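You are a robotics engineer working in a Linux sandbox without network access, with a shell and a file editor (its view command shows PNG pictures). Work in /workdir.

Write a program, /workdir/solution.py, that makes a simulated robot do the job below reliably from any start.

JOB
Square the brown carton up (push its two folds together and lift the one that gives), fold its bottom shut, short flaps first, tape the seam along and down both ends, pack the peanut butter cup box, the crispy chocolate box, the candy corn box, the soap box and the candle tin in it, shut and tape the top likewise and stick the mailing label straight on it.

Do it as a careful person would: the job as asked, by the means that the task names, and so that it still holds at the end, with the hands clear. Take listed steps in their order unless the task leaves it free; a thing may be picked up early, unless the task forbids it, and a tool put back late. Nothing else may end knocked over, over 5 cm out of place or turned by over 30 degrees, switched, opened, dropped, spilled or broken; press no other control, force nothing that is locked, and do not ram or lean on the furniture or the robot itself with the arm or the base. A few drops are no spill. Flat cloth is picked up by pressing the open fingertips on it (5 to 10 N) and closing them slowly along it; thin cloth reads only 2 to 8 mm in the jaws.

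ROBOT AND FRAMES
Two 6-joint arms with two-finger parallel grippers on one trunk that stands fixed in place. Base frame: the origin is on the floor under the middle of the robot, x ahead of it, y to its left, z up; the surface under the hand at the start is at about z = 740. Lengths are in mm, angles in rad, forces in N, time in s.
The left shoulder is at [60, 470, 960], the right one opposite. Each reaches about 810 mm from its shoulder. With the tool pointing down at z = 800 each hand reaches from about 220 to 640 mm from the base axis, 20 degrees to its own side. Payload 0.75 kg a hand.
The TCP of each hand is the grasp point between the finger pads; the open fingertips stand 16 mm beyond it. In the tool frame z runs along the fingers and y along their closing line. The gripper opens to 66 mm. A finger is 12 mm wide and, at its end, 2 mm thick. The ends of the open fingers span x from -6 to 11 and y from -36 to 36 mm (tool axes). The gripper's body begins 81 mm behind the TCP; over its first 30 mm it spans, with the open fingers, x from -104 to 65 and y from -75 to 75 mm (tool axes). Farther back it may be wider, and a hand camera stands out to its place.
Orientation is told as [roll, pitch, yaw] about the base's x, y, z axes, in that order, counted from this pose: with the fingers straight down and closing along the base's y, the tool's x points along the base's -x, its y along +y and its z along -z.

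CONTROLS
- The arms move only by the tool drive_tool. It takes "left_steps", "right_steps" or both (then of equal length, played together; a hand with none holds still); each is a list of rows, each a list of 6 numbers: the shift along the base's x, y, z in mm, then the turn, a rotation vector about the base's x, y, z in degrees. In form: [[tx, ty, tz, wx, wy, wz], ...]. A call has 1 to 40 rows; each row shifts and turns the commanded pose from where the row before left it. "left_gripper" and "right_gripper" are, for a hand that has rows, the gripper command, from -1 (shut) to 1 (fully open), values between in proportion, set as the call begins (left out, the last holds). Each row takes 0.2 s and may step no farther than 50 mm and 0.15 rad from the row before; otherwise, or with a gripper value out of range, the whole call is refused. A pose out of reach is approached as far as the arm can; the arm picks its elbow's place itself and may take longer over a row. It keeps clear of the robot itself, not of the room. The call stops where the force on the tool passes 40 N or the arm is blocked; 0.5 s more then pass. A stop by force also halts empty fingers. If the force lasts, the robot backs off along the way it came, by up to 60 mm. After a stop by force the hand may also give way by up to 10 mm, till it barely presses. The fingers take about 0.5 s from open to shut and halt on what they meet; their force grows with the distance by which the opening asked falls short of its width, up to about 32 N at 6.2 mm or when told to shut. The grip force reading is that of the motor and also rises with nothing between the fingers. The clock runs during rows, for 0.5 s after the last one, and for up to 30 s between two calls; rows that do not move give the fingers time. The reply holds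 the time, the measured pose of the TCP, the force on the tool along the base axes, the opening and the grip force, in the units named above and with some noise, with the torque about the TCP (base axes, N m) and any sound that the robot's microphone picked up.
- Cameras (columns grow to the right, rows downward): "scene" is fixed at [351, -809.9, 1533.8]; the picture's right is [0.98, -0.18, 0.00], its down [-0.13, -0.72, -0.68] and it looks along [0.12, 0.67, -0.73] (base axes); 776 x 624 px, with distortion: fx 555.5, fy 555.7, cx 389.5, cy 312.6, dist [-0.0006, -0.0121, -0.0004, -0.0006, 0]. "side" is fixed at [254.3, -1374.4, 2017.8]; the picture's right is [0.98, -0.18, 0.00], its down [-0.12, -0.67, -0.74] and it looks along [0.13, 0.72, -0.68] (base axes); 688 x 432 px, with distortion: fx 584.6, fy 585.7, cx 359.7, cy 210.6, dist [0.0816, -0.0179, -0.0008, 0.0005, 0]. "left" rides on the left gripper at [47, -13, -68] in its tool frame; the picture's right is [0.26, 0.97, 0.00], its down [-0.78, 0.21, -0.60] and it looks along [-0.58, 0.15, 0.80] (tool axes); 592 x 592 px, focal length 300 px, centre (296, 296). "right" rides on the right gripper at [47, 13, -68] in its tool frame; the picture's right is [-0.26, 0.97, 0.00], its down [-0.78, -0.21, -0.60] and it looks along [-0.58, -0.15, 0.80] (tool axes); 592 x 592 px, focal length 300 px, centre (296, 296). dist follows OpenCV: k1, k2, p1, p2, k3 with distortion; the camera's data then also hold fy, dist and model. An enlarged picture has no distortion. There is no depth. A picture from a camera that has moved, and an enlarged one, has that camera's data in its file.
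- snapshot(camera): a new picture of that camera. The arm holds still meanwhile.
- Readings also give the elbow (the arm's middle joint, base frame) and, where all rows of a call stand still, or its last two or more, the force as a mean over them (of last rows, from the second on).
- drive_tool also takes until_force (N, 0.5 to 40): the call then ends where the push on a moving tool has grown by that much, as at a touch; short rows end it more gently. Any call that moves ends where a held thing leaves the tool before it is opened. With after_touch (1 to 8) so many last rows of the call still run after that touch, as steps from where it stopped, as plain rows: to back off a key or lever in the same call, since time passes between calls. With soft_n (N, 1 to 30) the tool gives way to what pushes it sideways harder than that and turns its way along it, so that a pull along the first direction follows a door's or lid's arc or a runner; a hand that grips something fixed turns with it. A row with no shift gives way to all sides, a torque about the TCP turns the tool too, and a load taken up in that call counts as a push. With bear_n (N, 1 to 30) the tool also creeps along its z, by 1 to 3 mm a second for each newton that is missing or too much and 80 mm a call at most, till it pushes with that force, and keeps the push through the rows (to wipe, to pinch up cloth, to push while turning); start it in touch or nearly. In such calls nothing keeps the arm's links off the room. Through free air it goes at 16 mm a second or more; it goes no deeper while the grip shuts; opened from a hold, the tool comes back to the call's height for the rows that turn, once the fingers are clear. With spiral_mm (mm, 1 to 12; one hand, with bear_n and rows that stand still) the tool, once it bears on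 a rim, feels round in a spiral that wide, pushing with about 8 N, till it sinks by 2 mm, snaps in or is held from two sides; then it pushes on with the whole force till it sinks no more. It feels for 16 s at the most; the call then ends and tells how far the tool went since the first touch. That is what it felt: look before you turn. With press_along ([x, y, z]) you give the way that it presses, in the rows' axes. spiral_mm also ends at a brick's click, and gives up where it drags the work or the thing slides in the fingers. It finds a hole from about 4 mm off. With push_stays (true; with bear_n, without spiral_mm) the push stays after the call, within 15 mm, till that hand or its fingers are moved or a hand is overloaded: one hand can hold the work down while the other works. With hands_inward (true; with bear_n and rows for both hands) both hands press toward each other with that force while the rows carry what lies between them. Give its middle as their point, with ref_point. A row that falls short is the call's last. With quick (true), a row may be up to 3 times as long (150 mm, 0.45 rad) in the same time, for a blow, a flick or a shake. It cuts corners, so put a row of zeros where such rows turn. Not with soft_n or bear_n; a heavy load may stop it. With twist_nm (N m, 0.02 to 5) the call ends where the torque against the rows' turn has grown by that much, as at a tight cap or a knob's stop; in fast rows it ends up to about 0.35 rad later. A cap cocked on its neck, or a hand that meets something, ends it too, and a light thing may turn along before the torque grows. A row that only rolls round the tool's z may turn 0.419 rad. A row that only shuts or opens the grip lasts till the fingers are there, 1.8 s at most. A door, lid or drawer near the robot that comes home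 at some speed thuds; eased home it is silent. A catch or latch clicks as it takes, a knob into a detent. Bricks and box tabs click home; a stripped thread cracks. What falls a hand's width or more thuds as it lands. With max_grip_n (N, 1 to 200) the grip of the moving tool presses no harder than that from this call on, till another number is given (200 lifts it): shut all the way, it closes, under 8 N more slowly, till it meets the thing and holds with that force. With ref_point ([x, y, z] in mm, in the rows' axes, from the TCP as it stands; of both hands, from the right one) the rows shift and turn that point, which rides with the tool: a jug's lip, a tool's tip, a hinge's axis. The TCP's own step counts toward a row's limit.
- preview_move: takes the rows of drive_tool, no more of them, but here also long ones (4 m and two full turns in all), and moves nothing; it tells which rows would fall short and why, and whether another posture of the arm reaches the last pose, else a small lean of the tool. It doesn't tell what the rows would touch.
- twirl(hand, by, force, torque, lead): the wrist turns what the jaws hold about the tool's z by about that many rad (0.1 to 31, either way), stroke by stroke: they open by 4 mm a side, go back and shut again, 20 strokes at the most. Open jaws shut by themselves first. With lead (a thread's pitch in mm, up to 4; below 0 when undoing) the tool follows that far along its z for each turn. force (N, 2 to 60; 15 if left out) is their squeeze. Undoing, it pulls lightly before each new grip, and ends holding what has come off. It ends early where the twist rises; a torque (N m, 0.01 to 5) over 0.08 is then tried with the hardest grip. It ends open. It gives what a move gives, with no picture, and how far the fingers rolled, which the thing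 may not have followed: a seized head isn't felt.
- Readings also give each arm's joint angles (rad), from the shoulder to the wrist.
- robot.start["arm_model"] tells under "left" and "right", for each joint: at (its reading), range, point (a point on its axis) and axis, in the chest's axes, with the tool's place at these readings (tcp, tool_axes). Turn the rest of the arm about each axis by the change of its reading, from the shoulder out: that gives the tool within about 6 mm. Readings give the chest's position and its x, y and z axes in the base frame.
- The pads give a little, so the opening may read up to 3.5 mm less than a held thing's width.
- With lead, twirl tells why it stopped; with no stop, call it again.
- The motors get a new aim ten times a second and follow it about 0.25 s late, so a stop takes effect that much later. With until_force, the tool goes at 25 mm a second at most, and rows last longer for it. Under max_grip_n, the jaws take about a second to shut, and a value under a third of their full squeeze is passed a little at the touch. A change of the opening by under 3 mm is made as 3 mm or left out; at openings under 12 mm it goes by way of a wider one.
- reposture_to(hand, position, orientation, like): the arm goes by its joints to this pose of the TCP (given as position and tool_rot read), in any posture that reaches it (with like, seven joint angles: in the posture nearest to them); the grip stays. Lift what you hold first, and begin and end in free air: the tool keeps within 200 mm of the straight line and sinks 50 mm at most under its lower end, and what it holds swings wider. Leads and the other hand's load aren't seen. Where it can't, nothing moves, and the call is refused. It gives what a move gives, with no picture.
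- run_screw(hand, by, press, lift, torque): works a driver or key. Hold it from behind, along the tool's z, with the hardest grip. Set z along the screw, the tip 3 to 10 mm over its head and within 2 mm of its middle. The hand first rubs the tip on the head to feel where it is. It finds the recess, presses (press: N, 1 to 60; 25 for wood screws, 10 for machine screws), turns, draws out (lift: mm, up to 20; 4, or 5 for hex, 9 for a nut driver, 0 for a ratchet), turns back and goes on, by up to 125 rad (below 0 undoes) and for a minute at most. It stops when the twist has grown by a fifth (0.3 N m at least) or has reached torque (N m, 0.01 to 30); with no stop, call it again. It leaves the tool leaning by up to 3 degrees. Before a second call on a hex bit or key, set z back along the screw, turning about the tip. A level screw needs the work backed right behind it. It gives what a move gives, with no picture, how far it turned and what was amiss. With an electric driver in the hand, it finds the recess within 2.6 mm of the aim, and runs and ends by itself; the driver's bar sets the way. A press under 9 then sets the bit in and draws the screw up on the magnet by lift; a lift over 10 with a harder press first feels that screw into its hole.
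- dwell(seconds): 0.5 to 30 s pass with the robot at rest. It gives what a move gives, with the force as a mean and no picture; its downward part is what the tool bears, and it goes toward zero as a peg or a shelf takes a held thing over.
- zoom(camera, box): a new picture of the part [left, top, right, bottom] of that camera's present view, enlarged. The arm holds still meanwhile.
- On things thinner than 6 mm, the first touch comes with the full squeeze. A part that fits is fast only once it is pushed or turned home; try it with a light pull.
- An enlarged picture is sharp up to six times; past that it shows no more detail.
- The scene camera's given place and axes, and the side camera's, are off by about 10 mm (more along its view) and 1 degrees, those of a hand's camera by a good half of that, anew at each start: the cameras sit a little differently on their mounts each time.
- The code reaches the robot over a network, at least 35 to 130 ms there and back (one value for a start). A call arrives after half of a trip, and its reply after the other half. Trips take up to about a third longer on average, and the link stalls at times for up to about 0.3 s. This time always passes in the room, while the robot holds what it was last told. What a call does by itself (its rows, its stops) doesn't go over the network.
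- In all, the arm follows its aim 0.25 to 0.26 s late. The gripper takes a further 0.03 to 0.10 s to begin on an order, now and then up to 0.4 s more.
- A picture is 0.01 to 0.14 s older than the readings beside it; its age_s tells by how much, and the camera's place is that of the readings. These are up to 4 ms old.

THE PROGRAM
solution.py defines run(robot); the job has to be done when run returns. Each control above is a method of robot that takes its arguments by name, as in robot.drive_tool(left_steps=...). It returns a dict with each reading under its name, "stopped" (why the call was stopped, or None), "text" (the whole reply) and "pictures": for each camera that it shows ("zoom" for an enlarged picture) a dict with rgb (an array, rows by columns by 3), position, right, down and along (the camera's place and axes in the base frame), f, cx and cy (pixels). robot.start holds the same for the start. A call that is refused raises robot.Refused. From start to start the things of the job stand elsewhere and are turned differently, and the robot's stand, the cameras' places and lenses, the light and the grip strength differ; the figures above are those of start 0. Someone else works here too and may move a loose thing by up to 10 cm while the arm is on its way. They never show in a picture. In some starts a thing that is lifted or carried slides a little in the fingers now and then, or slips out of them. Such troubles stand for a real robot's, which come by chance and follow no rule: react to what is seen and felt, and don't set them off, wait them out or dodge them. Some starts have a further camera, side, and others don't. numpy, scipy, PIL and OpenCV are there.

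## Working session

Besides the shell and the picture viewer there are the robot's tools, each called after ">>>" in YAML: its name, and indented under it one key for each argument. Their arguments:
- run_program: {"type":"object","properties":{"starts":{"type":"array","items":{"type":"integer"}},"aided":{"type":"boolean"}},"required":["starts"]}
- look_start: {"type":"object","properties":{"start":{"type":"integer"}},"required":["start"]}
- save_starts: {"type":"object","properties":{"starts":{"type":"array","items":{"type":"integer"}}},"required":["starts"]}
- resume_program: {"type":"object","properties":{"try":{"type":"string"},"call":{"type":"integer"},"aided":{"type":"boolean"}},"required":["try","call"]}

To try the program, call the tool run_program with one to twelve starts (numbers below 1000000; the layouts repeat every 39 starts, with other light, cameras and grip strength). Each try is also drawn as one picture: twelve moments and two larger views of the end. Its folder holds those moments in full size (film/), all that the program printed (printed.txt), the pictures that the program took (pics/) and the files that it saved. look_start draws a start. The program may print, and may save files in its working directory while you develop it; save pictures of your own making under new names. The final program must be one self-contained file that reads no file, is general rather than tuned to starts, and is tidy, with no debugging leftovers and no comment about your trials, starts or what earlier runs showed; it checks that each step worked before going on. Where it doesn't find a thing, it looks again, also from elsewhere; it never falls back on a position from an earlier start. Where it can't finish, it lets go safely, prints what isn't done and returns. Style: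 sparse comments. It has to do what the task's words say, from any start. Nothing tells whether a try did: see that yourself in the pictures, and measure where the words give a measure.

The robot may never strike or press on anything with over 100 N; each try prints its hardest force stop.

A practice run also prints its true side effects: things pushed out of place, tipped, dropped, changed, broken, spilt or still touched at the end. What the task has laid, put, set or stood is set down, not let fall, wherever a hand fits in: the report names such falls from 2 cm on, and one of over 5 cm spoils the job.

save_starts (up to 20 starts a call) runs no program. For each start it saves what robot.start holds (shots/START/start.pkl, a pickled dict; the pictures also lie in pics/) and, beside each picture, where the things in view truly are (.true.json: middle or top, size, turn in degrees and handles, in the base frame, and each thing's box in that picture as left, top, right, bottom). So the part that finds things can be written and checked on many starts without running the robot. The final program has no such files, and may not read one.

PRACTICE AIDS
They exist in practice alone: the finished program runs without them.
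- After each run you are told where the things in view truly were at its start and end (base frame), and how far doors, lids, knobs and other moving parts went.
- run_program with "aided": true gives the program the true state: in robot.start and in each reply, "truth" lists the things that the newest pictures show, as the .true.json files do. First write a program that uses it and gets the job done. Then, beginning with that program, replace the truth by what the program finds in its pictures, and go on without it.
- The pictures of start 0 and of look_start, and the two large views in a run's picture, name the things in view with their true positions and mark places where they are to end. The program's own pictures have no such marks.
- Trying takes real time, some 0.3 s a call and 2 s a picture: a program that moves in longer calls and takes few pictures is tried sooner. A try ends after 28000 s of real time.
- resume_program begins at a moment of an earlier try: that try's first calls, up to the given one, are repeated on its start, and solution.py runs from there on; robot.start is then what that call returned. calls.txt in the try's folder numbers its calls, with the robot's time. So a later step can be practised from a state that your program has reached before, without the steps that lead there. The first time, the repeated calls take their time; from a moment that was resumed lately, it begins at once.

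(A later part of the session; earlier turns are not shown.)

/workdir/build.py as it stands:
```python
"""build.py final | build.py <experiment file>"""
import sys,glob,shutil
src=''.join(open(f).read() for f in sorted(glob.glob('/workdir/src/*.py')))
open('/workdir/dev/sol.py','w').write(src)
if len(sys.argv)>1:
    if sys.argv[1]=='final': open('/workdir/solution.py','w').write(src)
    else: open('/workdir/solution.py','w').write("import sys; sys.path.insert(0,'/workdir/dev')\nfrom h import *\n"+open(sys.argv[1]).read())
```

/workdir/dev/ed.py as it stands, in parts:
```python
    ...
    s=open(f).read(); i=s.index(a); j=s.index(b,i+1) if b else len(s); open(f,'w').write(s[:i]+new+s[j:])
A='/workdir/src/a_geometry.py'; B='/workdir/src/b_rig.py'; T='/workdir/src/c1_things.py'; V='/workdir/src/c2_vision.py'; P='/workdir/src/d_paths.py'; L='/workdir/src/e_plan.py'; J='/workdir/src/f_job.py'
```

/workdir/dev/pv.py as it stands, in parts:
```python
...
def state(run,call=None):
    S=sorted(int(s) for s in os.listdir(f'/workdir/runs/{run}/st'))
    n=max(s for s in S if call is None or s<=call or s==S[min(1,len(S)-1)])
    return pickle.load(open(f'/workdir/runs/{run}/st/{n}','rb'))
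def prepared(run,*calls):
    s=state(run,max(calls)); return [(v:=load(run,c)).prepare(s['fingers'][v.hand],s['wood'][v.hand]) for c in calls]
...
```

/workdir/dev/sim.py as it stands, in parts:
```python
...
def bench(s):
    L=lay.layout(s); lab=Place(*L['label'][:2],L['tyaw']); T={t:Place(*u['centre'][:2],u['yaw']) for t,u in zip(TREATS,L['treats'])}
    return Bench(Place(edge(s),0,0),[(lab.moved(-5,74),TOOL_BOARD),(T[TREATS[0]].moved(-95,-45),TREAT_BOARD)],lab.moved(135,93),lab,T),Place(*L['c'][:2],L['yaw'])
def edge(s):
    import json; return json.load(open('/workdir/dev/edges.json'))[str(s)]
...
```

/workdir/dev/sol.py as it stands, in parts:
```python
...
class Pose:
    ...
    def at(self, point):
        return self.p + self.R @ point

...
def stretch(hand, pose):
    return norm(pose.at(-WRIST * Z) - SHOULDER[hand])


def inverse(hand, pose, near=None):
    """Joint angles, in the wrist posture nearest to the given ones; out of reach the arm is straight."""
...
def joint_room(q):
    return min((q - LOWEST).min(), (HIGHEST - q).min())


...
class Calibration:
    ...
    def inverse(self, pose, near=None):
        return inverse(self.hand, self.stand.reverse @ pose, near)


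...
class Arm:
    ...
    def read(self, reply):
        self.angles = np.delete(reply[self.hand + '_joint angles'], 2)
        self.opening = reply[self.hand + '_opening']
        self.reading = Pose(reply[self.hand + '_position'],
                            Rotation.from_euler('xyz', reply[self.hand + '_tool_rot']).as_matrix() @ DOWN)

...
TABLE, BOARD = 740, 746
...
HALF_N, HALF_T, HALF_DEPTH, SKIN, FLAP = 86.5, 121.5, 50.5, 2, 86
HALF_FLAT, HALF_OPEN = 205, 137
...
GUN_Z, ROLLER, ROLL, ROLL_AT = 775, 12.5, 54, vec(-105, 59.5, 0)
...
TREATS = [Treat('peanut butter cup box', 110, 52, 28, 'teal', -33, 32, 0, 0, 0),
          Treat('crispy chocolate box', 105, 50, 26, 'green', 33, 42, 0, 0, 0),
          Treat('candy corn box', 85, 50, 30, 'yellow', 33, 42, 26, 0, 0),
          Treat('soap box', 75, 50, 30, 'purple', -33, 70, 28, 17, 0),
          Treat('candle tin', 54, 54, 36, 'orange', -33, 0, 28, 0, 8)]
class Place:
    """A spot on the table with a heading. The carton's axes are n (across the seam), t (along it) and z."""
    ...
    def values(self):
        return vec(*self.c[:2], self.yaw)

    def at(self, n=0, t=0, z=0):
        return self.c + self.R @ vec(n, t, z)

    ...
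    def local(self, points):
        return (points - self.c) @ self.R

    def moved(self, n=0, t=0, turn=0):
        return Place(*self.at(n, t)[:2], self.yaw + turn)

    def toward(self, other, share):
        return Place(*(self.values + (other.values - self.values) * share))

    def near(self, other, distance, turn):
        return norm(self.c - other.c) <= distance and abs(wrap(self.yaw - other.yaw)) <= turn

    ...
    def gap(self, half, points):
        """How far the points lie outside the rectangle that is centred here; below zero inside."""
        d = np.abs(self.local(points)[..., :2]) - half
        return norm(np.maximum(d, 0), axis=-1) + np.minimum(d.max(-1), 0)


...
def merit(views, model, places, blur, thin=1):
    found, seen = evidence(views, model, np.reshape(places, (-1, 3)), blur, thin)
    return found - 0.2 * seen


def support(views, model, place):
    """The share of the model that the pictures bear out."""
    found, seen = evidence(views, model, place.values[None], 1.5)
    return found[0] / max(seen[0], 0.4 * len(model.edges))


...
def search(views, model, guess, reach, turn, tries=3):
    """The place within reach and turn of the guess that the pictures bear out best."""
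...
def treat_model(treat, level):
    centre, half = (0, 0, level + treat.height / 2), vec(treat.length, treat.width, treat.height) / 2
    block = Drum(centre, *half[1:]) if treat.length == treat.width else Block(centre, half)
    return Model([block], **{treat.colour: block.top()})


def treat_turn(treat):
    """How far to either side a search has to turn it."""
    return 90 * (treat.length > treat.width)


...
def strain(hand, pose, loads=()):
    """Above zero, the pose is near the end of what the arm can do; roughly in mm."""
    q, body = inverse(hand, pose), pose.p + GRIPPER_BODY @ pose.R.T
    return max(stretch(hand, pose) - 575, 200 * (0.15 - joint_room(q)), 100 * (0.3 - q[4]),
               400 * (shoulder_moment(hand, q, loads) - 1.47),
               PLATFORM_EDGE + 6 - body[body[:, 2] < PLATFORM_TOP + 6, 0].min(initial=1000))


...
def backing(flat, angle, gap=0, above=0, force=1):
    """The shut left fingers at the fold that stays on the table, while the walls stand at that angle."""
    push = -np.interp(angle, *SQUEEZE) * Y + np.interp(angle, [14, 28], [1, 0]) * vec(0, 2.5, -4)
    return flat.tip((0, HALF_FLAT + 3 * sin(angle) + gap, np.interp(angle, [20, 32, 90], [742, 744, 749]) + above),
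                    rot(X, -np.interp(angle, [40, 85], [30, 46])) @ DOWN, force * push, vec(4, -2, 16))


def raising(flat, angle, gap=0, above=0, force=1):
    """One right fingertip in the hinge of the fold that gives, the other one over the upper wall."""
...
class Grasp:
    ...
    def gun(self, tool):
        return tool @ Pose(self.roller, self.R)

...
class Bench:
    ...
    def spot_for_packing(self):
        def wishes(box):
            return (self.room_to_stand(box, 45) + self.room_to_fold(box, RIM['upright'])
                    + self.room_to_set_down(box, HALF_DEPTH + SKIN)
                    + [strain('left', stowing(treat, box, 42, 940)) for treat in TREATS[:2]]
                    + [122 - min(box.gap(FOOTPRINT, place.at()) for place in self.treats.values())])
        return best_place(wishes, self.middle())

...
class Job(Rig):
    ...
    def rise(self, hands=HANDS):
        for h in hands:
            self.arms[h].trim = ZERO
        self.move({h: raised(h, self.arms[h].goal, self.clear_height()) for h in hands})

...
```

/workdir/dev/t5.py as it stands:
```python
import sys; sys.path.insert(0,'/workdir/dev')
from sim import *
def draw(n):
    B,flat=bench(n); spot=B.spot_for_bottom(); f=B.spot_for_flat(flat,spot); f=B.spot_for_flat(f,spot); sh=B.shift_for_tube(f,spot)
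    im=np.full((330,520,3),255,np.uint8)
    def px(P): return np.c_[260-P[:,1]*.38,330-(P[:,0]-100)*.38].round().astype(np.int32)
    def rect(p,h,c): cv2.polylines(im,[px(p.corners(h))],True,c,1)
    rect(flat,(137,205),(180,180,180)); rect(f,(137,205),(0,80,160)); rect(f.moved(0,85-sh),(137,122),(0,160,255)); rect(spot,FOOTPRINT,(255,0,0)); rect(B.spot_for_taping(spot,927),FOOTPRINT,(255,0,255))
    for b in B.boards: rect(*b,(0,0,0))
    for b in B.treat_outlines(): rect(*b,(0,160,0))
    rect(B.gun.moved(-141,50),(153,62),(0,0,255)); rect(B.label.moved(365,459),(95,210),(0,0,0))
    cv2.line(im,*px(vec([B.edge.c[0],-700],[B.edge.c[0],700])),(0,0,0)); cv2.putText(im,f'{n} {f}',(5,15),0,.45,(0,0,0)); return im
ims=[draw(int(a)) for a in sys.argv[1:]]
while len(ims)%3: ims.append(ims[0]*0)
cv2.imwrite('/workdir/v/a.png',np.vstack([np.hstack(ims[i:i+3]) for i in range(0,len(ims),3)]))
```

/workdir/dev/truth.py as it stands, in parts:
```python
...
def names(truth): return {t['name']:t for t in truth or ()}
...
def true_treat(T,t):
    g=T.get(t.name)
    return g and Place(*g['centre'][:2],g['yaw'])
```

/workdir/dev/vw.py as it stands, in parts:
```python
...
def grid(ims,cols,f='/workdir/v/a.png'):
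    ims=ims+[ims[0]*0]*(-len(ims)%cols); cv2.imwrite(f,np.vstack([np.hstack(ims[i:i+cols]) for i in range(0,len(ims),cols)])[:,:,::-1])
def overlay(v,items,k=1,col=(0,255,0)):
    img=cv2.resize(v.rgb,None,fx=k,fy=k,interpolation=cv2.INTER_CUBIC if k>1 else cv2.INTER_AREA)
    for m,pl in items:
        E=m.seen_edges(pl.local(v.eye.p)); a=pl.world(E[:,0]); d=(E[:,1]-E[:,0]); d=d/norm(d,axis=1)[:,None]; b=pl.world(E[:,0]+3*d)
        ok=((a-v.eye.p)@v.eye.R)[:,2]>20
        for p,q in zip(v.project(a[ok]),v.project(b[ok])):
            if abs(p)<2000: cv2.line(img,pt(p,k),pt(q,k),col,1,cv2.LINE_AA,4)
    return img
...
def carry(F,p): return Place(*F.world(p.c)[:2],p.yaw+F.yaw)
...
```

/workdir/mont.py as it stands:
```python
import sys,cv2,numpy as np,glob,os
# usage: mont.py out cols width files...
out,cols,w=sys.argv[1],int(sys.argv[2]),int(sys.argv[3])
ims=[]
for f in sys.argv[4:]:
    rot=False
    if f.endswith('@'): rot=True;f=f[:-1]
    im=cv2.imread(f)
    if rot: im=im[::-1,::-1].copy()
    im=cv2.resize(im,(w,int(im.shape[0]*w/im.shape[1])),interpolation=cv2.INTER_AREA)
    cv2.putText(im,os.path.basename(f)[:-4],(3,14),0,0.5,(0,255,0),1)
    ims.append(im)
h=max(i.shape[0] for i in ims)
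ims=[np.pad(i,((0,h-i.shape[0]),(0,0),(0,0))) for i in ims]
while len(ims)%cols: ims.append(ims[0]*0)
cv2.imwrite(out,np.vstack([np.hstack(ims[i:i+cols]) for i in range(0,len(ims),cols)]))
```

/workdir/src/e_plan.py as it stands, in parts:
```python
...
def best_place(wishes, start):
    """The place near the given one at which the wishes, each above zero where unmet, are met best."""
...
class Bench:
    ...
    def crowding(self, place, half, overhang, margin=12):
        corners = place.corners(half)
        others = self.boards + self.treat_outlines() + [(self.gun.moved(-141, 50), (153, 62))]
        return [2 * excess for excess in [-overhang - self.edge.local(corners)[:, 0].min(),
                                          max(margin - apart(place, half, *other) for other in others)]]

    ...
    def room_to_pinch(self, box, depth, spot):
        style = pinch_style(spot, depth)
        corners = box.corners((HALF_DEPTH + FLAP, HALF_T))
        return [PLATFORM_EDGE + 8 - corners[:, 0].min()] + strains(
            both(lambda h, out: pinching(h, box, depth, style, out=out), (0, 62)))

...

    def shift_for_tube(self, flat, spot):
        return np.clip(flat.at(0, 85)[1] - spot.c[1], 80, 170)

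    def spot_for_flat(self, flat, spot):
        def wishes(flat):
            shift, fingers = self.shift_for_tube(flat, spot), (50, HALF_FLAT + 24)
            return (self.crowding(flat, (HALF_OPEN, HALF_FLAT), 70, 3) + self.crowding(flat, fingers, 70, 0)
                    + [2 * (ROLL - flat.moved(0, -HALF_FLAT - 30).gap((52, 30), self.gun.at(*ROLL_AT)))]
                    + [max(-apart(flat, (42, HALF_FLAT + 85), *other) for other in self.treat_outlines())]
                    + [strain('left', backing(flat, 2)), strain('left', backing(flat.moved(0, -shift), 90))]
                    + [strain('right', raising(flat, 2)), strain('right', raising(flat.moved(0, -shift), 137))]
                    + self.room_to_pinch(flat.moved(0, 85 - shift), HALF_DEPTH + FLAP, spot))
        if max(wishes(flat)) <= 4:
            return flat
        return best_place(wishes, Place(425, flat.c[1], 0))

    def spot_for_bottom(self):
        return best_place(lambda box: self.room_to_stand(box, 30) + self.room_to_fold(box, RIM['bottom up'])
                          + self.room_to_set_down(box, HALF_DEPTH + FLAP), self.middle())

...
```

```bash
cd /workdir && python3 - <<'E'
import re
p='src/e_plan.py'; s=open(p).read()
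s=s.replace('''    def shift_for_tube(self, flat, spot):
        return np.clip(flat.at(0, 85)[1] - spot.c[1], 80, 170)

    def spot_for_flat(self, flat, spot):
        def wishes(flat):
            shift, fingers = self.shift_for_tube(flat, spot), (50, HALF_FLAT + 24)
''','''    def dragged(self, flat, spot):
        """Where the carton is pushed to while its walls rise."""
        return flat.moved(np.clip(425 - flat.c[0], 0, 65), -np.clip(flat.at(0, 85)[1] - spot.c[1], 80, 170))

    def spot_for_flat(self, flat, spot):
        def wishes(flat):
            end, fingers = self.dragged(flat, spot), (50, HALF_FLAT + 24)
''')
s=s.replace('''                    + [strain('left', backing(flat, 2)), strain('left', backing(flat.moved(0, -shift), 90))]
                    + [strain('right', raising(flat, 2)), strain('right', raising(flat.moved(0, -shift), 137))]
                    + self.room_to_pinch(flat.moved(0, 85 - shift), HALF_DEPTH + FLAP, spot))
        if max(wishes(flat)) <= 4:
            return flat
        return best_place(wishes, Place(425, flat.c[1], 0))
''','''                    + [(flat.at(0, HALF_FLAT * side)[0] - 425) / 2 for side in (1, -1)]
                    + [strain('left', backing(flat, 2)), strain('left', backing(end, 90))]
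                    + [strain('right', raising(flat, 2)), strain('right', raising(end, 137))]
                    + self.room_to_pinch(end.moved(0, 85), HALF_DEPTH + FLAP, spot))
        if max(wishes(flat)) <= 4:
            return flat
        return best_place(wishes, Place(405, flat.c[1], 0))
''')
open(p,'w').write(s)
E
python3 build.py; cat > dev/t3.py <<'E'
import sys; sys.path.insert(0,'/workdir/dev')
from sim import *
for n in range(39):
    B,flat=bench(n); spot=B.spot_for_bottom(); f=B.spot_for_flat(flat,spot); f2=B.spot_for_flat(f,spot); end=B.dragged(f2,spot)
    S=[];R=[]
    for a in (2,22,40,60,76,80,90,110,137):
        p=raising(f2.toward(end,np.interp(a,[28,77],[0,1])),a); S.append(stretch('right',p)); R.append(joint_room(inverse('right',p)))
    L=[stretch('left',backing(f2.toward(end,np.interp(a,[28,77],[0,1])),a)) for a in (2,60,90)]
    cr=B.crowding(f2,(HALF_OPEN,HALF_FLAT),70,3)+B.crowding(f2,(50,HALF_FLAT+24),70,0)
    print(n,flat.values.round(),'->',f.values.round(),(f2.values-f.values).round() if not f.near(f2,3,1) else '',f'end',end.values.round(),int(max(S)),f'{min(R):.2f}',int(max(L)),np.round(cr).astype(int),'edge',B.edge.c[0].round(), int(max(B.room_to_pinch(end.moved(0,85),HALF_DEPTH+FLAP,spot))))
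E
./py dev/t3.py
```

```text
0 [445. -61. -16.] -> [405. -61.   0.]  end [ 425. -141.    0.] 506 0.61 447 [-176  -89 -350  -55] edge 250.0 -15
1 [417.  20.  16.] -> [397.  27.  -4.]  end [418. -86.  -4.] 556 0.42 435 [-135  -51 -306  -17] edge 250.0 -22
2 [424. -82. -12.] -> [395. -55.   9.]  end [ 437. -130.    9.] 501 0.63 407 [   5  -51 -160  -18] edge 300.0 2
3 [450.  -0.  -7.] -> [401.  22.   1.]  end [427. -85.   1.] 552 0.44 415 [-162  -39 -335    0] edge 250.0 -30
4 [389.  40.   0.] -> [348.  39.  12.]  end [436. -68.  12.] 547 0.46 360 [ -85    0 -246    0] edge 200.0 -3
5 [395.  83.  15.] -> [405.  85.   0.]  end [426. -85.   0.] 553 0.44 418 [-273  -78 -447  -46] edge 200.0 -32
6 [479. -48.  -3.] -> [416.  -6.  -0.]  end [425. -86.  -0.] 552 0.44 420 [ -97  -42 -271    0] edge 300.0 -32
7 [422. -36.   9.] -> [390. -28.  10.]  end [ 438. -101.   10.] 524 0.55 389 [ -83  -54 -247  -12] edge 250.0 -10
8 [346.  17. -11.] -> [403.  54.   3.]  end [432. -84.   3.] 551 0.44 409 [-252  -48 -423  -30] edge 200.0 -28
9 [411.  14. -20.] -> [395.  -2.   8.]  end [436. -79.   8.] 545 0.47 382 [   0  -59 -165  -17] edge 300.0 -14
10 [394. -32.  -5.] -> [388. -35.   5.]  end [ 432. -112.    5.] 522 0.56 410 [-106  -48 -275  -18] edge 250.0 -16
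11 [488.  -8.   2.] -> [405.  -8.   0.]  end [425. -88.   0.] 550 0.45 421 [-176 -104 -350  -82] edge 250.0 -32
12 [389.  34.   8.] -> [405.  47.   2.]  end [429. -84.   2.] 552 0.44 413 [-265   -8 -438   -7] edge 200.0 -30
13 [456. -56. -10.] -> [397. -44.  -3.]  end [ 420. -126.   -3.] 523 0.55 453 [-137   -7 -308    0] edge 250.0 -25
14 [400. -34.   9.] -> [405. -30.  -0.]  end [ 425. -110.   -0.] 532 0.52 432 [-175  -35 -349    0] edge 250.0 -31
15 [423.  21.  14.] -> [394.  27.  -3.]  end [419. -86.  -3.] 555 0.42 432 [-133   -9 -304   -1] edge 250.0 -24
16 [439. -10.   0.] -> [405. -10.   0.]  end [425. -90.   0.] 549 0.45 422 [-176  -74 -350  -32] edge 250.0 -32
17 [389. -10.   0.] -> [403.   2.   0.]  end [425. -85.   0.] 553 0.44 419 [-272  -98 -446  -57] edge 200.0 -32
18 [419. -10.   8.] -> [400.  -6.  -3.]  end [421. -87.  -3.] 556 0.42 432 [-146  -38 -317  -20] edge 250.0 -26
19 [329.  27.  -7.] -> [393.  37.   5.]  end [436. -81.   5.] 550 0.45 398 [-114  -41 -283    0] edge 250.0 -24
20 [469. -71.  -3.] -> [401. -73.   2.]  end [ 427. -152.    2.] 494 0.65 447 [-156  -80 -329  -51] edge 250.0 -5
21 [387.  63.  24.] -> [404.  54.  -0.]  end [424. -85.  -0.] 553 0.43 420 [-271  -88 -445  -61] edge 200.0 -31
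22 [394.  32. -30.] -> [404.  43.   1.]  end [427. -85.   1.] 552 0.44 415 [-267  -99 -440  -57] edge 200.0 -30
23 [462. -39.  -2.] -> [394. -18.  -2.]  end [423. -98.  -2.] 544 0.47 432 [-143  -31 -316    0] edge 250.0 -29
24 [439. -10.   0.] -> [405. -10.   0.]  end [425. -90.   0.] 549 0.45 422 [-176  -25 -350  -31] edge 250.0 -32
25 [412. -45.  14.] -> [398. -28.  -3.]  end [ 421. -109.   -3.] 537 0.50 444 [-141  -42 -312   -1] edge 250.0 -25
26 [442.  79.   5.] -> [376. 103.  14.]  end [464. -50.  14.] 570 0.35 366 [-128   -8 -286   -1] edge 200.0 -25
27 [430.  14. -26.] -> [405.  14.   0.]  end [425. -85.   0.] 553 0.44 419 [-176  -96 -350  -79] edge 250.0 -32
28 [372. 131.  -7.] -> [467. 151.   2.]  end [473. -19.   2.] 589 0.09 427 [-385  -23 -557  -23] edge 200.0 23
29 [439. -10.   0.] -> [383. -12.   9.]  end [436. -85.   9.] 539 0.49 384 [ -73  -14 -238    0] edge 250.0 -13
30 [439. -10.   0.] -> [405. -10.   0.]  end [425. -90.   0.] 549 0.45 422 [-176  -74 -350  -32] edge 250.0 -32
31 [432.  28.  -6.] -> [405.  28.   0.]  end [425. -85.   0.] 553 0.44 419 [-176  -99 -350  -63] edge 250.0 -32
32 [435. -57. -11.] -> [403. -23.   3.]  end [ 429. -102.    3.] 534 0.51 415 [-252  -30 -424  -41] edge 200.0 -25
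33 [400. -12. -22.] -> [405.   0.   1.]  end [426. -85.   1.] 552 0.44 415 [-269  -19 -442  -12] edge 200.0 -30
34 [399.  73.  24.] -> [386.  91.  -7.]  end [403. -83.  -7.] 561 0.40 442 [ -87   -1 -253  -13] edge 250.0 -5
35 [489.  90.   0.] -> [405.  90.   0.]  end [425. -80.   0.] 557 0.42 417 [ -76  -62 -250  -20] edge 300.0 -32
36 [389. 140.   0.] -> [360. 145.  27.]  end [494.  22.  26.] 585 0.12 306 [ -32   -5 -167  -45] edge 200.0 55
37 [389.  40.   0.] -> [403.  52.   0.]  end [425. -85.   0.] 553 0.44 419 [-272  -98 -446  -57] edge 200.0 -32
38 [413. -48.  15.] -> [397. -30.  -3.]  end [ 421. -112.   -3.] 535 0.51 445 [-138  -14 -310    0] edge 250.0 -25
```

```bash
cd /workdir && cat > dev/t3b.py <<'E'
import sys; sys.path.insert(0,'/workdir/dev')
from sim import *
for n in (28,36,26):
    B,flat=bench(n); spot=B.spot_for_bottom(); print(n,'spot',spot,'gun',B.gun,'roll',B.gun.at(*ROLL_AT),'boards',B.boards, 'pack',B.spot_for_packing())
    for f in (Place(405,140,0),Place(405,120,0),Place(405,100,0),Place(430,140,0),Place(380,140,-10),Place(400,140,10)):
        end=B.dragged(f,spot)
        print('  ',f,np.round(B.crowding(f,(HALF_OPEN,HALF_FLAT),70,3)+B.crowding(f,(50,HALF_FLAT+24),70,0)),int(2 * (ROLL - f.moved(0, -HALF_FLAT - 30).gap((52, 30), B.gun.at(*ROLL_AT)))),
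          np.round([strain('left', backing(f, 2)), strain('left', backing(end, 90)),strain('right', raising(f, 2)), strain('right', raising(end, 137))]),np.round(B.room_to_pinch(end.moved(0,85),HALF_DEPTH+FLAP,spot)))
E
./py dev/t3b.py; ./py dev/t5.py 28 36
```

```text
28 spot (382.8, 31.9) turned 2.0 gun (566.7, -218.3) turned 2.0 roll [ 459.7 -162.5    0. ] boards [((427.4, -242.2) turned 2.0, (165, 140)), ((448.7, 515.1) turned 164.0, (160, 100))] pack (381.9, 31.9) turned 2.0
   (405.0, 140.0) turned 0.0 [-276.  -60. -450.  -24.] 32 [-40. -46. -40. -10.] [-98.  64. -62.  64. -90.]
   (405.0, 120.0) turned 0.0 [-276.  -20. -450.   16.] 72 [-38. -44. -50.  -3.] [-98.  64. -71.  64. -89.]
   (405.0, 100.0) turned 0.0 [-276.   20. -450.   56.] 102 [-36. -44. -58.  -6.] [-98.  64. -72.  64. -88.]
   (430.0, 140.0) turned 0.0 [-326.  -56. -500.  -23.] 32 [-44. -47. -25.  -8.] [-104.   59.  -63.   59.  -89.]
   (380.0, 140.0) turned -10.0 [-159.  -23. -322.  -19.] -54 [-51. -59. -53. -10.] [-64.  54. -42.  96. -82.]
   (400.0, 140.0) turned 10.0 [-199.  -36. -362.  -18.] 21 [-26. -36. -18.  -9.] [-94.  66. -80.  24. -70.]
36 spot (385.4, 30.5) turned 0.0 gun (549.0, -226.0) turned 0.0 roll [ 444.  -166.5    0. ] boards [((409.0, -245.0) turned 0.0, (165, 140)), ((488.1, 552.7) turned 166.0, (160, 100))] pack (381.5, 30.6) turned 0.1
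   (405.0, 140.0) turned 0.0 [-276.  -74. -450.  -32.] 25 [-40. -46. -40. -10.] [-98.  64. -62.  64. -90.]
   (405.0, 120.0) turned 0.0 [-276.  -34. -450.    8.] 65 [-38. -44. -50.  -3.] [-98.  64. -71.  64. -89.]
   (405.0, 100.0) turned 0.0 [-276.    6. -450.   48.] 105 [-36. -44. -58.  -7.] [-98.  64. -73.  64. -88.]
   (430.0, 140.0) turned 0.0 [-326.  -74. -500.  -32.] 25 [-44. -47. -25.  -8.] [-104.   59.  -63.   59.  -89.]
   (380.0, 140.0) turned -10.0 [-159.  -33. -322.  -22.] -30 [-51. -59. -53. -10.] [-64.  54. -42.  96. -82.]
   (400.0, 140.0) turned 10.0 [-199.  -33. -362.  -22.] 19 [-26. -36. -18.  -9.] [-94.  66. -80.  24. -70.]
26 spot (385.0, 0.0) turned 0.0 gun (548.2, -274.6) turned -4.0 roll [ 447.6 -208.     0. ] boards [((407.2, -283.8) turned -4.0, (165, 140)), ((476.5, 492.7) turned -156.0, (160, 100))] pack (369.9, 17.7) turned 2.3
   (405.0, 140.0) turned 0.0 [-276.   23. -450.   65.] -57 [-40. -46. -40. -10.] [-98. -16. -72. -32. -91.]
   (405.0, 120.0) turned 0.0 [-276.  -17. -450.   25.] -17 [-38. -44. -50.  -3.] [-98. -26. -80. -32. -89.]
   (405.0, 100.0) turned 0.0 [-276.  -51. -450.  -15.] 22 [-36. -42. -58.  -9.] [-98. -32. -87. -32. -88.]
   (430.0, 140.0) turned 0.0 [-326.   23. -500.   52.] -57 [-44. -47. -25.  -8.] [-104.  -16.  -72.  -37.  -90.]
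   (380.0, 140.0) turned -10.0 [-159.   32. -322.   70.] -91 [-51. -59. -53. -10.] [-64.   8. -54.   3. -88.]
   (400.0, 140.0) turned 10.0 [-199.   19. -362.   61.] -63 [-26. -36. -18.  -9.] [-94. -27. -87. -50. -70.]Traceback (most recent call last):
  File "/workdir/dev/t5.py", line 13, in <module>
    ims=[draw(int(a)) for a in sys.argv[1:]]
         ~~~~^^^^^^^^
  File "/workdir/dev/t5.py", line 4, in draw
    B,flat=bench(n); spot=B.spot_for_bottom(); f=B.spot_for_flat(flat,spot); f=B.spot_for_flat(f,spot); sh=B.shift_for_tube(f,spot)
                                                                                                           ^^^^^^^^^^^^^^^^
AttributeError: 'Bench' object has no attribute 'shift_for_tube'
```

View /workdir/v/a.png

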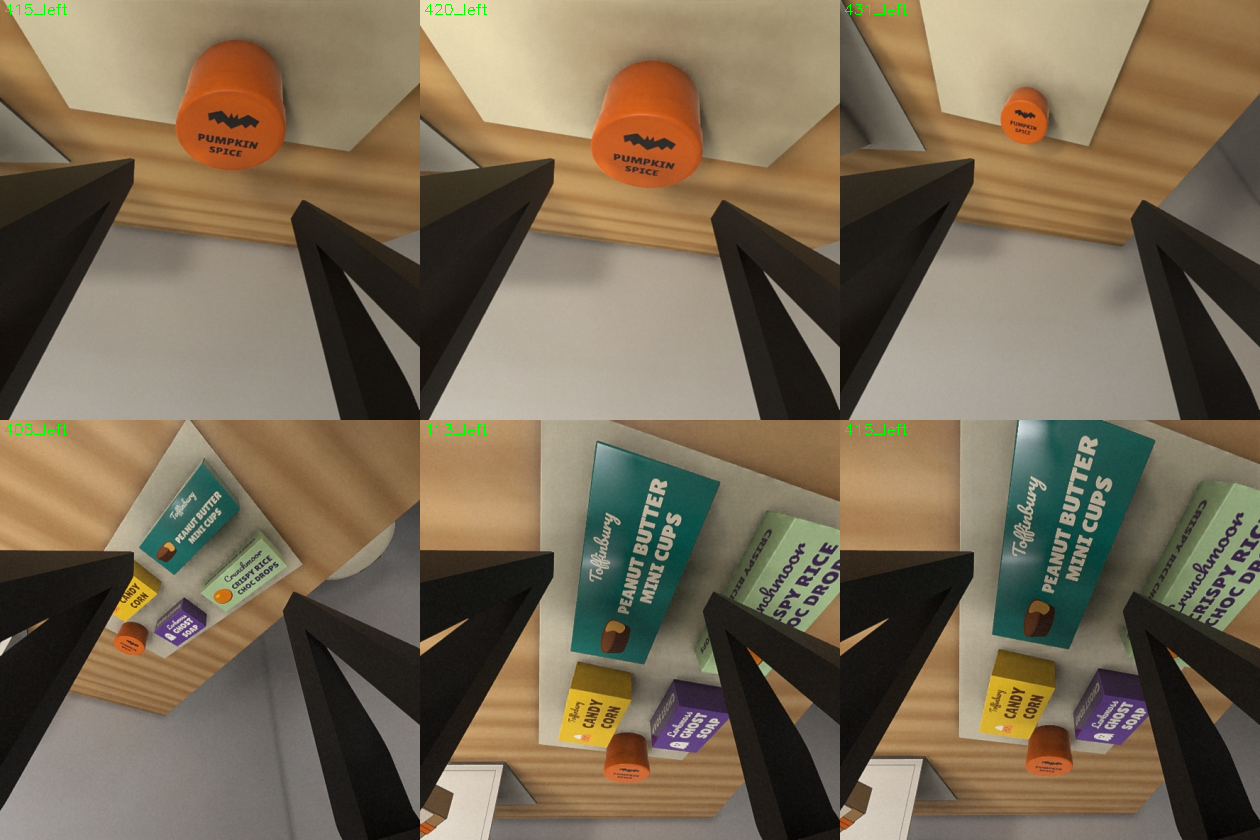

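```bash
cd /workdir && python3 - <<'E'
p='src/e_plan.py'; s=open(p).read()
s=s.replace('''        """Where the carton is pushed to while its walls rise."""
        return flat.moved(np.clip(425 - flat.c[0], 0, 65), -np.clip(flat.at(0, 85)[1] - spot.c[1], 80, 170))
''','''        """Where the carton is pushed to while its walls rise, so that there is room to pinch it then."""
        shift = np.clip(flat.at(0, 85)[1] - spot.c[1], 80, 170)
        lack = max(self.room_to_pinch(flat.moved(0, 85 - shift), HALF_DEPTH + FLAP, spot))
        return flat.moved(np.interp(lack, [-30, 0, 90], [0, 30, 90]), -shift)
''')
open(p,'w').write(s)
E
python3 build.py; time ./py dev/t3.py; sed -i 's/sh=B.shift_for_tube(f,spot)/end=B.dragged(f,spot); sh=-f.local(end.c)[1]/' dev/t5.py; cat dev/t5.py
```

```text
0 [445. -61. -16.] -> [405. -61.   0.]  end [ 423. -141.    0.] 504 0.62 445 [-176  -89 -350  -55] edge 250.0 -15
1 [417.  20.  16.] -> [397.  27.  -4.]  end [424. -87.  -4.] 559 0.41 440 [-135  -51 -306  -17] edge 250.0 -28
2 [424. -82. -12.] -> [395. -59.   9.]  end [ 449. -131.    9.] 505 0.61 416 [   5  -56 -159  -24] edge 300.0 2
3 [450.  -0.  -7.] -> [401.  22.   1.]  end [426. -85.   1.] 552 0.44 415 [-162  -39 -335    0] edge 250.0 -29
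4 [389.  40.   0.] -> [344.  39.  10.]  end [437. -69.  10.] 549 0.45 367 [ -85   -4 -247    0] edge 200.0 -8
5 [395.  83.  15.] -> [405.  85.   0.]  end [424. -85.   0.] 552 0.44 416 [-273  -78 -447  -46] edge 200.0 -29
6 [479. -48.  -3.] -> [416.  -6.  -0.]  end [423. -86.  -0.] 551 0.44 418 [ -97  -42 -271    0] edge 300.0 -29
7 [422. -36.   9.] -> [390. -28.  10.]  end [448. -99.  10.] 530 0.53 396 [ -83  -54 -247  -12] edge 250.0 -11
8 [346.  17. -11.] -> [403.  54.   3.]  end [433. -84.   3.] 552 0.44 410 [-252  -48 -423  -30] edge 200.0 -29
9 [411.  14. -20.] -> [395.  -2.   8.]  end [446. -78.   8.] 551 0.44 390 [   0  -59 -165  -17] edge 300.0 -24
10 [394. -32.  -5.] -> [388. -35.   5.]  end [ 436. -111.    5.] 524 0.55 414 [-106  -48 -275  -18] edge 250.0 -16
11 [488.  -8.   2.] -> [405.  -8.   0.]  end [423. -88.   0.] 549 0.45 419 [-176 -104 -350  -82] edge 250.0 -30
12 [389.  34.   8.] -> [405.  47.   2.]  end [428. -84.   2.] 552 0.44 413 [-265   -8 -438   -7] edge 200.0 -29
13 [456. -56. -10.] -> [397. -44.  -3.]  end [ 424. -126.   -3.] 525 0.55 457 [-137   -7 -308    0] edge 250.0 -29
14 [400. -34.   9.] -> [405. -30.  -0.]  end [ 423. -110.   -0.] 531 0.52 430 [-175  -35 -349    0] edge 250.0 -29
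15 [423.  21.  14.] -> [394.  27.  -3.]  end [422. -87.  -3.] 557 0.42 435 [-133   -9 -304   -1] edge 250.0 -27
16 [439. -10.   0.] -> [405. -10.   0.]  end [423. -90.   0.] 547 0.46 419 [-176  -74 -350  -32] edge 250.0 -30
17 [389. -10.   0.] -> [403.   2.   0.]  end [423. -85.   0.] 552 0.44 417 [-272  -98 -446  -57] edge 200.0 -29
18 [419. -10.   8.] -> [400.  -6.  -3.]  end [425. -87.  -3.] 557 0.42 435 [-146  -38 -317  -20] edge 250.0 -29
19 [329.  27.  -7.] -> [393.  37.   5.]  end [439. -81.   5.] 551 0.44 401 [-114  -41 -283    0] edge 250.0 -27
20 [469. -71.  -3.] -> [405. -78.  -0.]  end [ 428. -158.   -0.] 494 0.65 461 [-173  -78 -347  -45] edge 250.0 -8
21 [387.  63.  24.] -> [404.  54.  -0.]  end [423. -85.  -0.] 552 0.44 419 [-271  -88 -445  -61] edge 200.0 -29
22 [394.  32. -30.] -> [404.  43.   1.]  end [427. -85.   1.] 552 0.44 415 [-267  -99 -440  -57] edge 200.0 -29
23 [462. -39.  -2.] -> [394. -18.  -2.]  end [423. -98.  -2.] 544 0.47 433 [-143  -31 -316    0] edge 250.0 -29
24 [439. -10.   0.] -> [405. -10.   0.]  end [423. -90.   0.] 547 0.46 419 [-176  -25 -350  -31] edge 250.0 -30
25 [412. -45.  14.] -> [398. -28.  -3.]  end [ 425. -109.   -3.] 539 0.49 448 [-141  -42 -312   -1] edge 250.0 -29
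26 [442.  79.   5.] -> [376. 103.  14.]  end [460. -51.  14.] 567 0.37 363 [-128   -8 -286   -1] edge 200.0 -21
27 [430.  14. -26.] -> [405.  14.   0.]  end [423. -85.   0.] 552 0.44 417 [-176  -96 -350  -79] edge 250.0 -30
28 [372. 131.  -7.] -> [399. 155.  -0.]  end [489. -15.  -0.] 576 0.30 453 [-263  -43 -437  -51] edge 200.0 0
29 [439. -10.   0.] -> [383. -12.   9.]  end [443. -84.   9.] 543 0.48 389 [ -73  -14 -238    0] edge 250.0 -20
30 [439. -10.   0.] -> [405. -10.   0.]  end [423. -90.   0.] 547 0.46 419 [-176  -74 -350  -32] edge 250.0 -30
31 [432.  28.  -6.] -> [405.  28.   0.]  end [423. -85.   0.] 552 0.44 417 [-176  -99 -350  -63] edge 250.0 -30
32 [435. -57. -11.] -> [403. -23.   3.]  end [ 433. -102.    3.] 536 0.50 419 [-252  -30 -424  -41] edge 200.0 -28
33 [400. -12. -22.] -> [405.   0.   1.]  end [426. -85.   1.] 552 0.44 415 [-269  -19 -442  -12] edge 200.0 -29
34 [399.  73.  24.] -> [386.  91.  -7.]  end [416. -85.  -7.] 565 0.38 454 [ -87    0 -253  -12] edge 250.0 -18
35 [489.  90.   0.] -> [405.  90.   0.]  end [423. -80.   0.] 556 0.42 415 [ -76  -62 -250  -20] edge 300.0 -30
36 [389. 140.   0.] -> [403. 153.  -0.]  end [491. -18.  -0.] 574 0.30 455 [-273  -99 -447  -57] edge 200.0 -1
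37 [389.  40.   0.] -> [403.  52.   0.]  end [423. -85.   0.] 552 0.44 417 [-272  -98 -446  -57] edge 200.0 -29
38 [413. -48.  15.] -> [397. -30.  -3.]  end [ 424. -112.   -3.] 536 0.50 448 [-138  -14 -310    0] edge 250.0 -29
import sys; sys.path.insert(0,'/workdir/dev')
from sim import *
def draw(n):
    B,flat=bench(n); spot=B.spot_for_bottom(); f=B.spot_for_flat(flat,spot); f=B.spot_for_flat(f,spot); end=B.dragged(f,spot); sh=-f.local(end.c)[1]
    im=np.full((330,520,3),255,np.uint8)
    def px(P): return np.c_[260-P[:,1]*.38,330-(P[:,0]-100)*.38].round().astype(np.int32)
    def rect(p,h,c): cv2.polylines(im,[px(p.corners(h))],True,c,1)
    rect(flat,(137,205),(180,180,180)); rect(f,(137,205),(0,80,160)); rect(f.moved(0,85-sh),(137,122),(0,160,255)); rect(spot,FOOTPRINT,(255,0,0)); rect(B.spot_for_taping(spot,927),FOOTPRINT,(255,0,255))
    for b in B.boards: rect(*b,(0,0,0))
    for b in B.treat_outlines(): rect(*b,(0,160,0))
    rect(B.gun.moved(-141,50),(153,62),(0,0,255)); rect(B.label.moved(365,459),(95,210),(0,0,0))
    cv2.line(im,*px(vec([B.edge.c[0],-700],[B.edge.c[0],700])),(0,0,0)); cv2.putText(im,f'{n} {f}',(5,15),0,.45,(0,0,0)); return im
ims=[draw(int(a)) for a in sys.argv[1:]]
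while len(ims)%3: ims.append(ims[0]*0)
cv2.imwrite('/workdir/v/a.png',np.vstack([np.hstack(ims[i:i+3]) for i in range(0,len(ims),3)]))
real	0m56.736s
user	0m55.016s
sys	0m0.077s
```

```bash
cd /workdir && ls runs | tail -12 && cat dev/vw.py && cat dev/truth.py && ./lg 105_start57 "peanut\|candle\|crispy\|candy\|soap" | head -40;  ./lg 105_start75 "peanut\|candle\|crispy\|candy\|soap" | head -40
```

```text
103_start67
103_start68
103_start75
103_start82
104_start52
105_start52
105_start57
105_start67
105_start68
105_start75
105_start82
106_start57
import sys,pickle,glob; sys.path.insert(0,'/workdir/dev')
from sol import *
import sol
from truth import *
np.set_printoptions(precision=1, suppress=True, linewidth=220)
class U(pickle.Unpickler):
    def find_class(s,m,n):
        return getattr(sol,n) if m in('sol','h','__main__') or m.startswith('solution') else super().find_class(m,n)
import os,time
def load(f):
    d=U(open(f,'rb')).load(); V=[]
    for u in d['views']:
        v=View.__new__(View); v.__dict__.update(u); v.rgb=cv2.imdecode(u['rgb'],1); V.append(v)
        if not isinstance(v.middle,complex): v.middle=complex(*v.middle); v.eye=Pose(v.C,v.R)
    d['views']=V; d['file']=f; return d
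def pt(p,k): return tuple(np.int32(np.clip(((vec(p.real,p.imag)+.5)*k-.5)*16,-3e5,3e5)))
def grid(ims,cols,f='/workdir/v/a.png'):
    ims=ims+[ims[0]*0]*(-len(ims)%cols); cv2.imwrite(f,np.vstack([np.hstack(ims[i:i+cols]) for i in range(0,len(ims),cols)])[:,:,::-1])
def overlay(v,items,k=1,col=(0,255,0)):
    img=cv2.resize(v.rgb,None,fx=k,fy=k,interpolation=cv2.INTER_CUBIC if k>1 else cv2.INTER_AREA)
    for m,pl in items:
        E=m.seen_edges(pl.local(v.eye.p)); a=pl.world(E[:,0]); d=(E[:,1]-E[:,0]); d=d/norm(d,axis=1)[:,None]; b=pl.world(E[:,0]+3*d)
        ok=((a-v.eye.p)@v.eye.R)[:,2]>20
        for p,q in zip(v.project(a[ok]),v.project(b[ok])):
            if abs(p)<2000: cv2.line(img,pt(p,k),pt(q,k),col,1,cv2.LINE_AA,4)
    return img
def rigid(A,B):
    """Place-like transform taking A (n,2) to B"""
    a,b=A@(1,1j),B@(1,1j); r=((b-b.mean())*(a-a.mean()).conj()).sum(); r/=abs(r); t=b.mean()-r*a.mean()
    return Place(t.real,t.imag,np.degrees(np.angle(r)))
def carry(F,p): return Place(*F.world(p.c)[:2],p.yaw+F.yaw)
SURVEY={'082':'067','093':'067','097':'067','098':'067'}
def rundir(f):
    run=f.split('/')[-3]; return '/workdir/runs/'+SURVEY.get(run[:3],run[:3])+run[3:]
def setup(f):
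    """(calibrations, fingers, wood, frame) of the run, as written by dev/tsurvey.py"""
    e,fi,w,F=pickle.load(open(rundir(f)+'/setup.pkl','rb')); return {h:Calibration(h,e[h]) for h in HANDS},fi,w,Place(*F)
def ready(f):
    d=load(f); true,fi,w,F=setup(f); d['F']=F; d['true']=true
    for v in d['views']: v.adjust(true[v.hand]); v.prepare(fi[v.hand],w[v.hand])
    return d
"""true state from truth lists"""
from sol import *
def names(truth): return {t['name']:t for t in truth or ()}
C='brown carton'
def walls(T):
    W={k:vec(*T[n]['centre']) for k,n in(('front',C),('back',C+' back wall'),('left',C+' left wall'),('right',C+' right wall')) if n in T}
    return W
def true_box(T,shape,guess):
    """place, angles; None if the truth is not complete"""
    W=walls(T)
    if shape=='flat':
        if C not in T: return None
        return Place(*T[C]['centre'][:2],T[C]['yaw']+90).moved(0,-85),{}
    if not('left' in W and 'right' in W): return None
    c=(W['left']+W['right'])/2; t=W['left']-W['right']; yaw=guess.yaw+wrap(bearing(t)-90-guess.yaw,180)
    box=Place(c[0],c[1],yaw); A={}
    if shape in RIM:
        end='bottom' if shape=='bottom up' else 'top'
        for side,kind in(('left','short'),('right','short'),('front','long'),('back','long')):
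            f=T.get(f'{C} {side} {end} flap')
            if f is None: return None
            p=box.local(vec(*f['pivot'])); A[kind,'left' if p[1 if kind=='short' else 0]>0 else 'right']=f['now']
    else:
        if C+' left wall' in T: A['wall','left']=T[C+' left wall']['now']
    return box,A
def true_gun(T):
    g=T.get('black tape gun')
    return g and Place(*g['centre'][:2],g['yaw']).moved(141,-50)
def true_label(T):
    g=T.get('mailing label')
    return g and Place(*g['centre'][:2],g['yaw']+90)
def true_treat(T,t):
    g=T.get(t.name)
    return g and Place(*g['centre'][:2],g['yaw'])
-- pack the peanut butter cup box @223 t=507
  [246] peanut bu moved[-1.4 -0.2] -0 s0.69 err[ 4.  -1.5] -0.2
-- pack the crispy chocolate box @250 t=545
  [252] crispy ch moved[0.3 0.3] 0 s0.76 err[-3.6 -0.4] -0.3
-- pack the candy corn box @275 t=584
-- pack the soap box @312 t=637
  [314] soap box moved[16.6  0.6] 0 s0.80 
  [319] soap box moved[0.6 0.3] 1 s0.88 err[-3.9 -0.2] 0.5
  [330] soap box moved[-4.  -0.7] 1 s0.88 err[-4.1 -0.9] 0.5
  [332] soap box moved[-0.3 -0. ] 0 s0.88 err[-4.4 -0.9] 0.5
-- pack the candle tin @353 t=693
  [355] candle ti moved[-47.2  15.1] 0 s0.63 err[ 7.2 45.7] -0.0
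  [360] candle ti moved[ 47.9 -14.8] 0 s0.90 err[-0.7 -3.8] -0.0
  [367] candle ti moved[-4.9 -2.4] 0 s0.68 err[-3.7  0.7] -0.0
  [372] candle ti moved[6.4 1.3] 0 s0.70 err[-1.5 -5.4] -0.0
  [377] candle ti moved[ 2.1 -0.5] 0 s0.85 err[-1.7 -7.6] -0.0
-- pack the candle tin #1 @385 t=728
  [387] candle ti moved[-51.4  17.3] 0 s0.64 err[ 8.1 45.8] -0.0
  [392] candle ti moved[ 47.8 -15.7] 0 s0.90 err[-0.7 -3.8] -0.0
  [399] candle ti moved[ 1.8 -0.8] 0 s0.86 err[-1.2 -5.7] -0.0
-- pack the candle tin #2 @408 t=757
  [410] candle ti moved[-18.2   7. ] 0 s0.68 err[ 3.2 13.3] -0.0
  [415] candle ti moved[15.4 -6.5] 0 s0.83 
  [430] candle ti moved[-0.1 -1. ] 0 s0.80 err[ 0.5 -4.3] 0.0
-- pack the peanut butter cup box @362 t=729
  [364] peanut bu moved[-13.    0.3] 0 s0.63 err[13.1 -0.8] 0.4
  [369] peanut bu moved[13.6 -0.2] 0 s0.79 
  [371] peanut bu moved[-6.7 -0.1] 0 s0.68 err[ 6.3 -0.6] 0.4
  [373] peanut bu moved[6.7 0.1] 0 s0.80 
  [375] peanut bu moved[-6.8  0.3] 0 s0.68 err[ 6.4 -0.9] 0.4
-- pack the crispy chocolate box @393 t=768
-- pack the candy corn box @420 t=807
-- pack the soap box @448 t=843
-- pack the candle tin @475 t=883
  [498] candle ti moved[-6.3 -1.2] 0 s0.77 
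```

```bash
cd /workdir && ls runs/105_start57 | head -20; ls runs/105_start57/pics | head -3; cat dev/pv.py; ls dev; ls runs/106_start57 | head; cat exp/r2.py
```

```text
calls.txt
film
film.png
log.txt
pics
printed.txt
rec.pkl
solution.py
st
vw
000_left.json
000_left.png
000_right.json
"""pv.py RUN cols width call... : montage of the hand pictures of these calls -> v/a.png ; load(run,call) gives a View"""
import sys,os,pickle,glob,subprocess; sys.path.insert(0,'/workdir/dev')
def files(run):
    d=f'/workdir/runs/{run}'
    P=sorted(p for p in os.listdir(d+'/pics') if p.endswith(('left.png','right.png')) and not p.startswith('000'))
    V=sorted(int(v) for v in os.listdir(d+'/vw'))
    return {v:f'{d}/pics/{p}' for v,p in zip(V,P)}
def load(run,call):
    import sol,cv2
    st,truth,carton,expected,kinds=pickle.load(open(f'/workdir/runs/{run}/vw/{call:03d}','rb'))
    v=sol.View.__new__(sol.View); v.__dict__.update(st); v.rgb=cv2.imread(files(run)[call])[:,:,::-1].copy()
    v.truth,v.carton,v.expected,v.kinds=truth,carton,expected,kinds
    return v
def state(run,call=None):
    S=sorted(int(s) for s in os.listdir(f'/workdir/runs/{run}/st'))
    n=max(s for s in S if call is None or s<=call or s==S[min(1,len(S)-1)])
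    return pickle.load(open(f'/workdir/runs/{run}/st/{n}','rb'))
def prepared(run,*calls):
    s=state(run,max(calls)); return [(v:=load(run,c)).prepare(s['fingers'][v.hand],s['wood'][v.hand]) for c in calls]
if __name__=='__main__':
    F=files(sys.argv[1])
    if len(sys.argv)<3: print(list(F))
    else: subprocess.run(['python3','/workdir/mont.py','/workdir/v/a.png',sys.argv[2],sys.argv[3]]+[F[int(c)] for c in sys.argv[4:]])
__pycache__
bot.py
cal2.py
ctl.py
ed.py
edges.json
ex.py
fitarm.py
h.py
h_old.py
kin.py
lay.py
mock.py
mock2.py
off.py
pv.py
rec.py
sfm.py
show.py
sim.py
sol.py
steps.py
t1.py
t2.py
t3.py
t3b.py
t4.py
t5.py
t6.py
t7.py
t8.py
t9.py
tcarton.py
tcarton0.py
tgrasp.py
truth.py
tsurvey.py
tthings.py
vw.py
calls.txt
film
film.png
log.txt
p515_a.png
p516_a.png
pics
printed.txt
rec.pkl
solution.py
def run(robot):
    s=Watch(robot,'105_start57',511)
    right=s.arms['right']; plain=Grasp()
    s.swing({'right': plain.lying(s.bench.gun,150)})
    gun=s.bench.gun=found(s.look(['right']),gun_model(),s.bench.gun,130,45,'tape gun')
    s.move({'right':plain.lying(gun,60)})
    for cam in ('scene','side'):
        try: s.peek('a',cam,(270,-440,860),200)
        except Exception as e: log(e)
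    s.swing({'left':watching('left',vec(270,-440,840),85,420,1010)})
    s.look(['left'])
    P=right.pose; log(P.p+GRIPPER_BODY@P.R.T, chain('right',right.angles)[2])
```

```bash
cd /workdir && cat > dev/t10.py <<'E'
import sys; sys.path.insert(0,'/workdir/dev')
from vw import *
import pv
ims=[]
for run,calls,ti in (('105_start57',(355,367,372,410),4),('105_start75',(364,371),0)):
    t=TREATS[ti]
    for c in calls:
        s=pv.state(run,c); V=pv.prepared(run,c); m=treat_model(t,BOARD)
        q=carry(s['F'],true_treat(names(V[0].truth),t))
        a=search(V,m,q,130,treat_turn(t)); b=search(V,m,q,8,3*(ti<4),1)
        print(run,c,'wide',q.local(a.c)[:2],merit(V,m,a.values,1),f'{support(V,m,a):.2f}','near',q.local(b.c)[:2],merit(V,m,b.values,1),f'{support(V,m,b):.2f}')
        im=overlay(V[0],[(m,a)],1,(255,0,255)); v=copy.copy(V[0]); v.rgb=im; im=overlay(v,[(m,b)],1); ims.append(cv2.resize(im,(430,430)))
grid(ims,3)
E
./py dev/t10.py
```

```text
105_start57 355 wide [ 6.5 45.7] [22.8] 0.59 near [ 5.8 10. ] [-1.2] 0.20
105_start57 367 wide [-4.1  1.4] [28.1] 0.65 near [-3.8  0.8] [27.9] 0.64
105_start57 372 wide [0.3 0.3] [27.9] 0.67 near [0.2 0.3] [27.9] 0.67
105_start57 410 wide [-0.4 14.7] [25.1] 0.65 near [ 5.  14.3] [23.7] 0.63
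105_start75 364 wide [ 9.9 -0.7] [37.] 0.63 near [-0.1 -0.8] [56.7] 0.84
105_start75 371 wide [ 6.3 -0.7] [29.7] 0.68 near [ 6.1 -0.5] [29.7] 0.68
```

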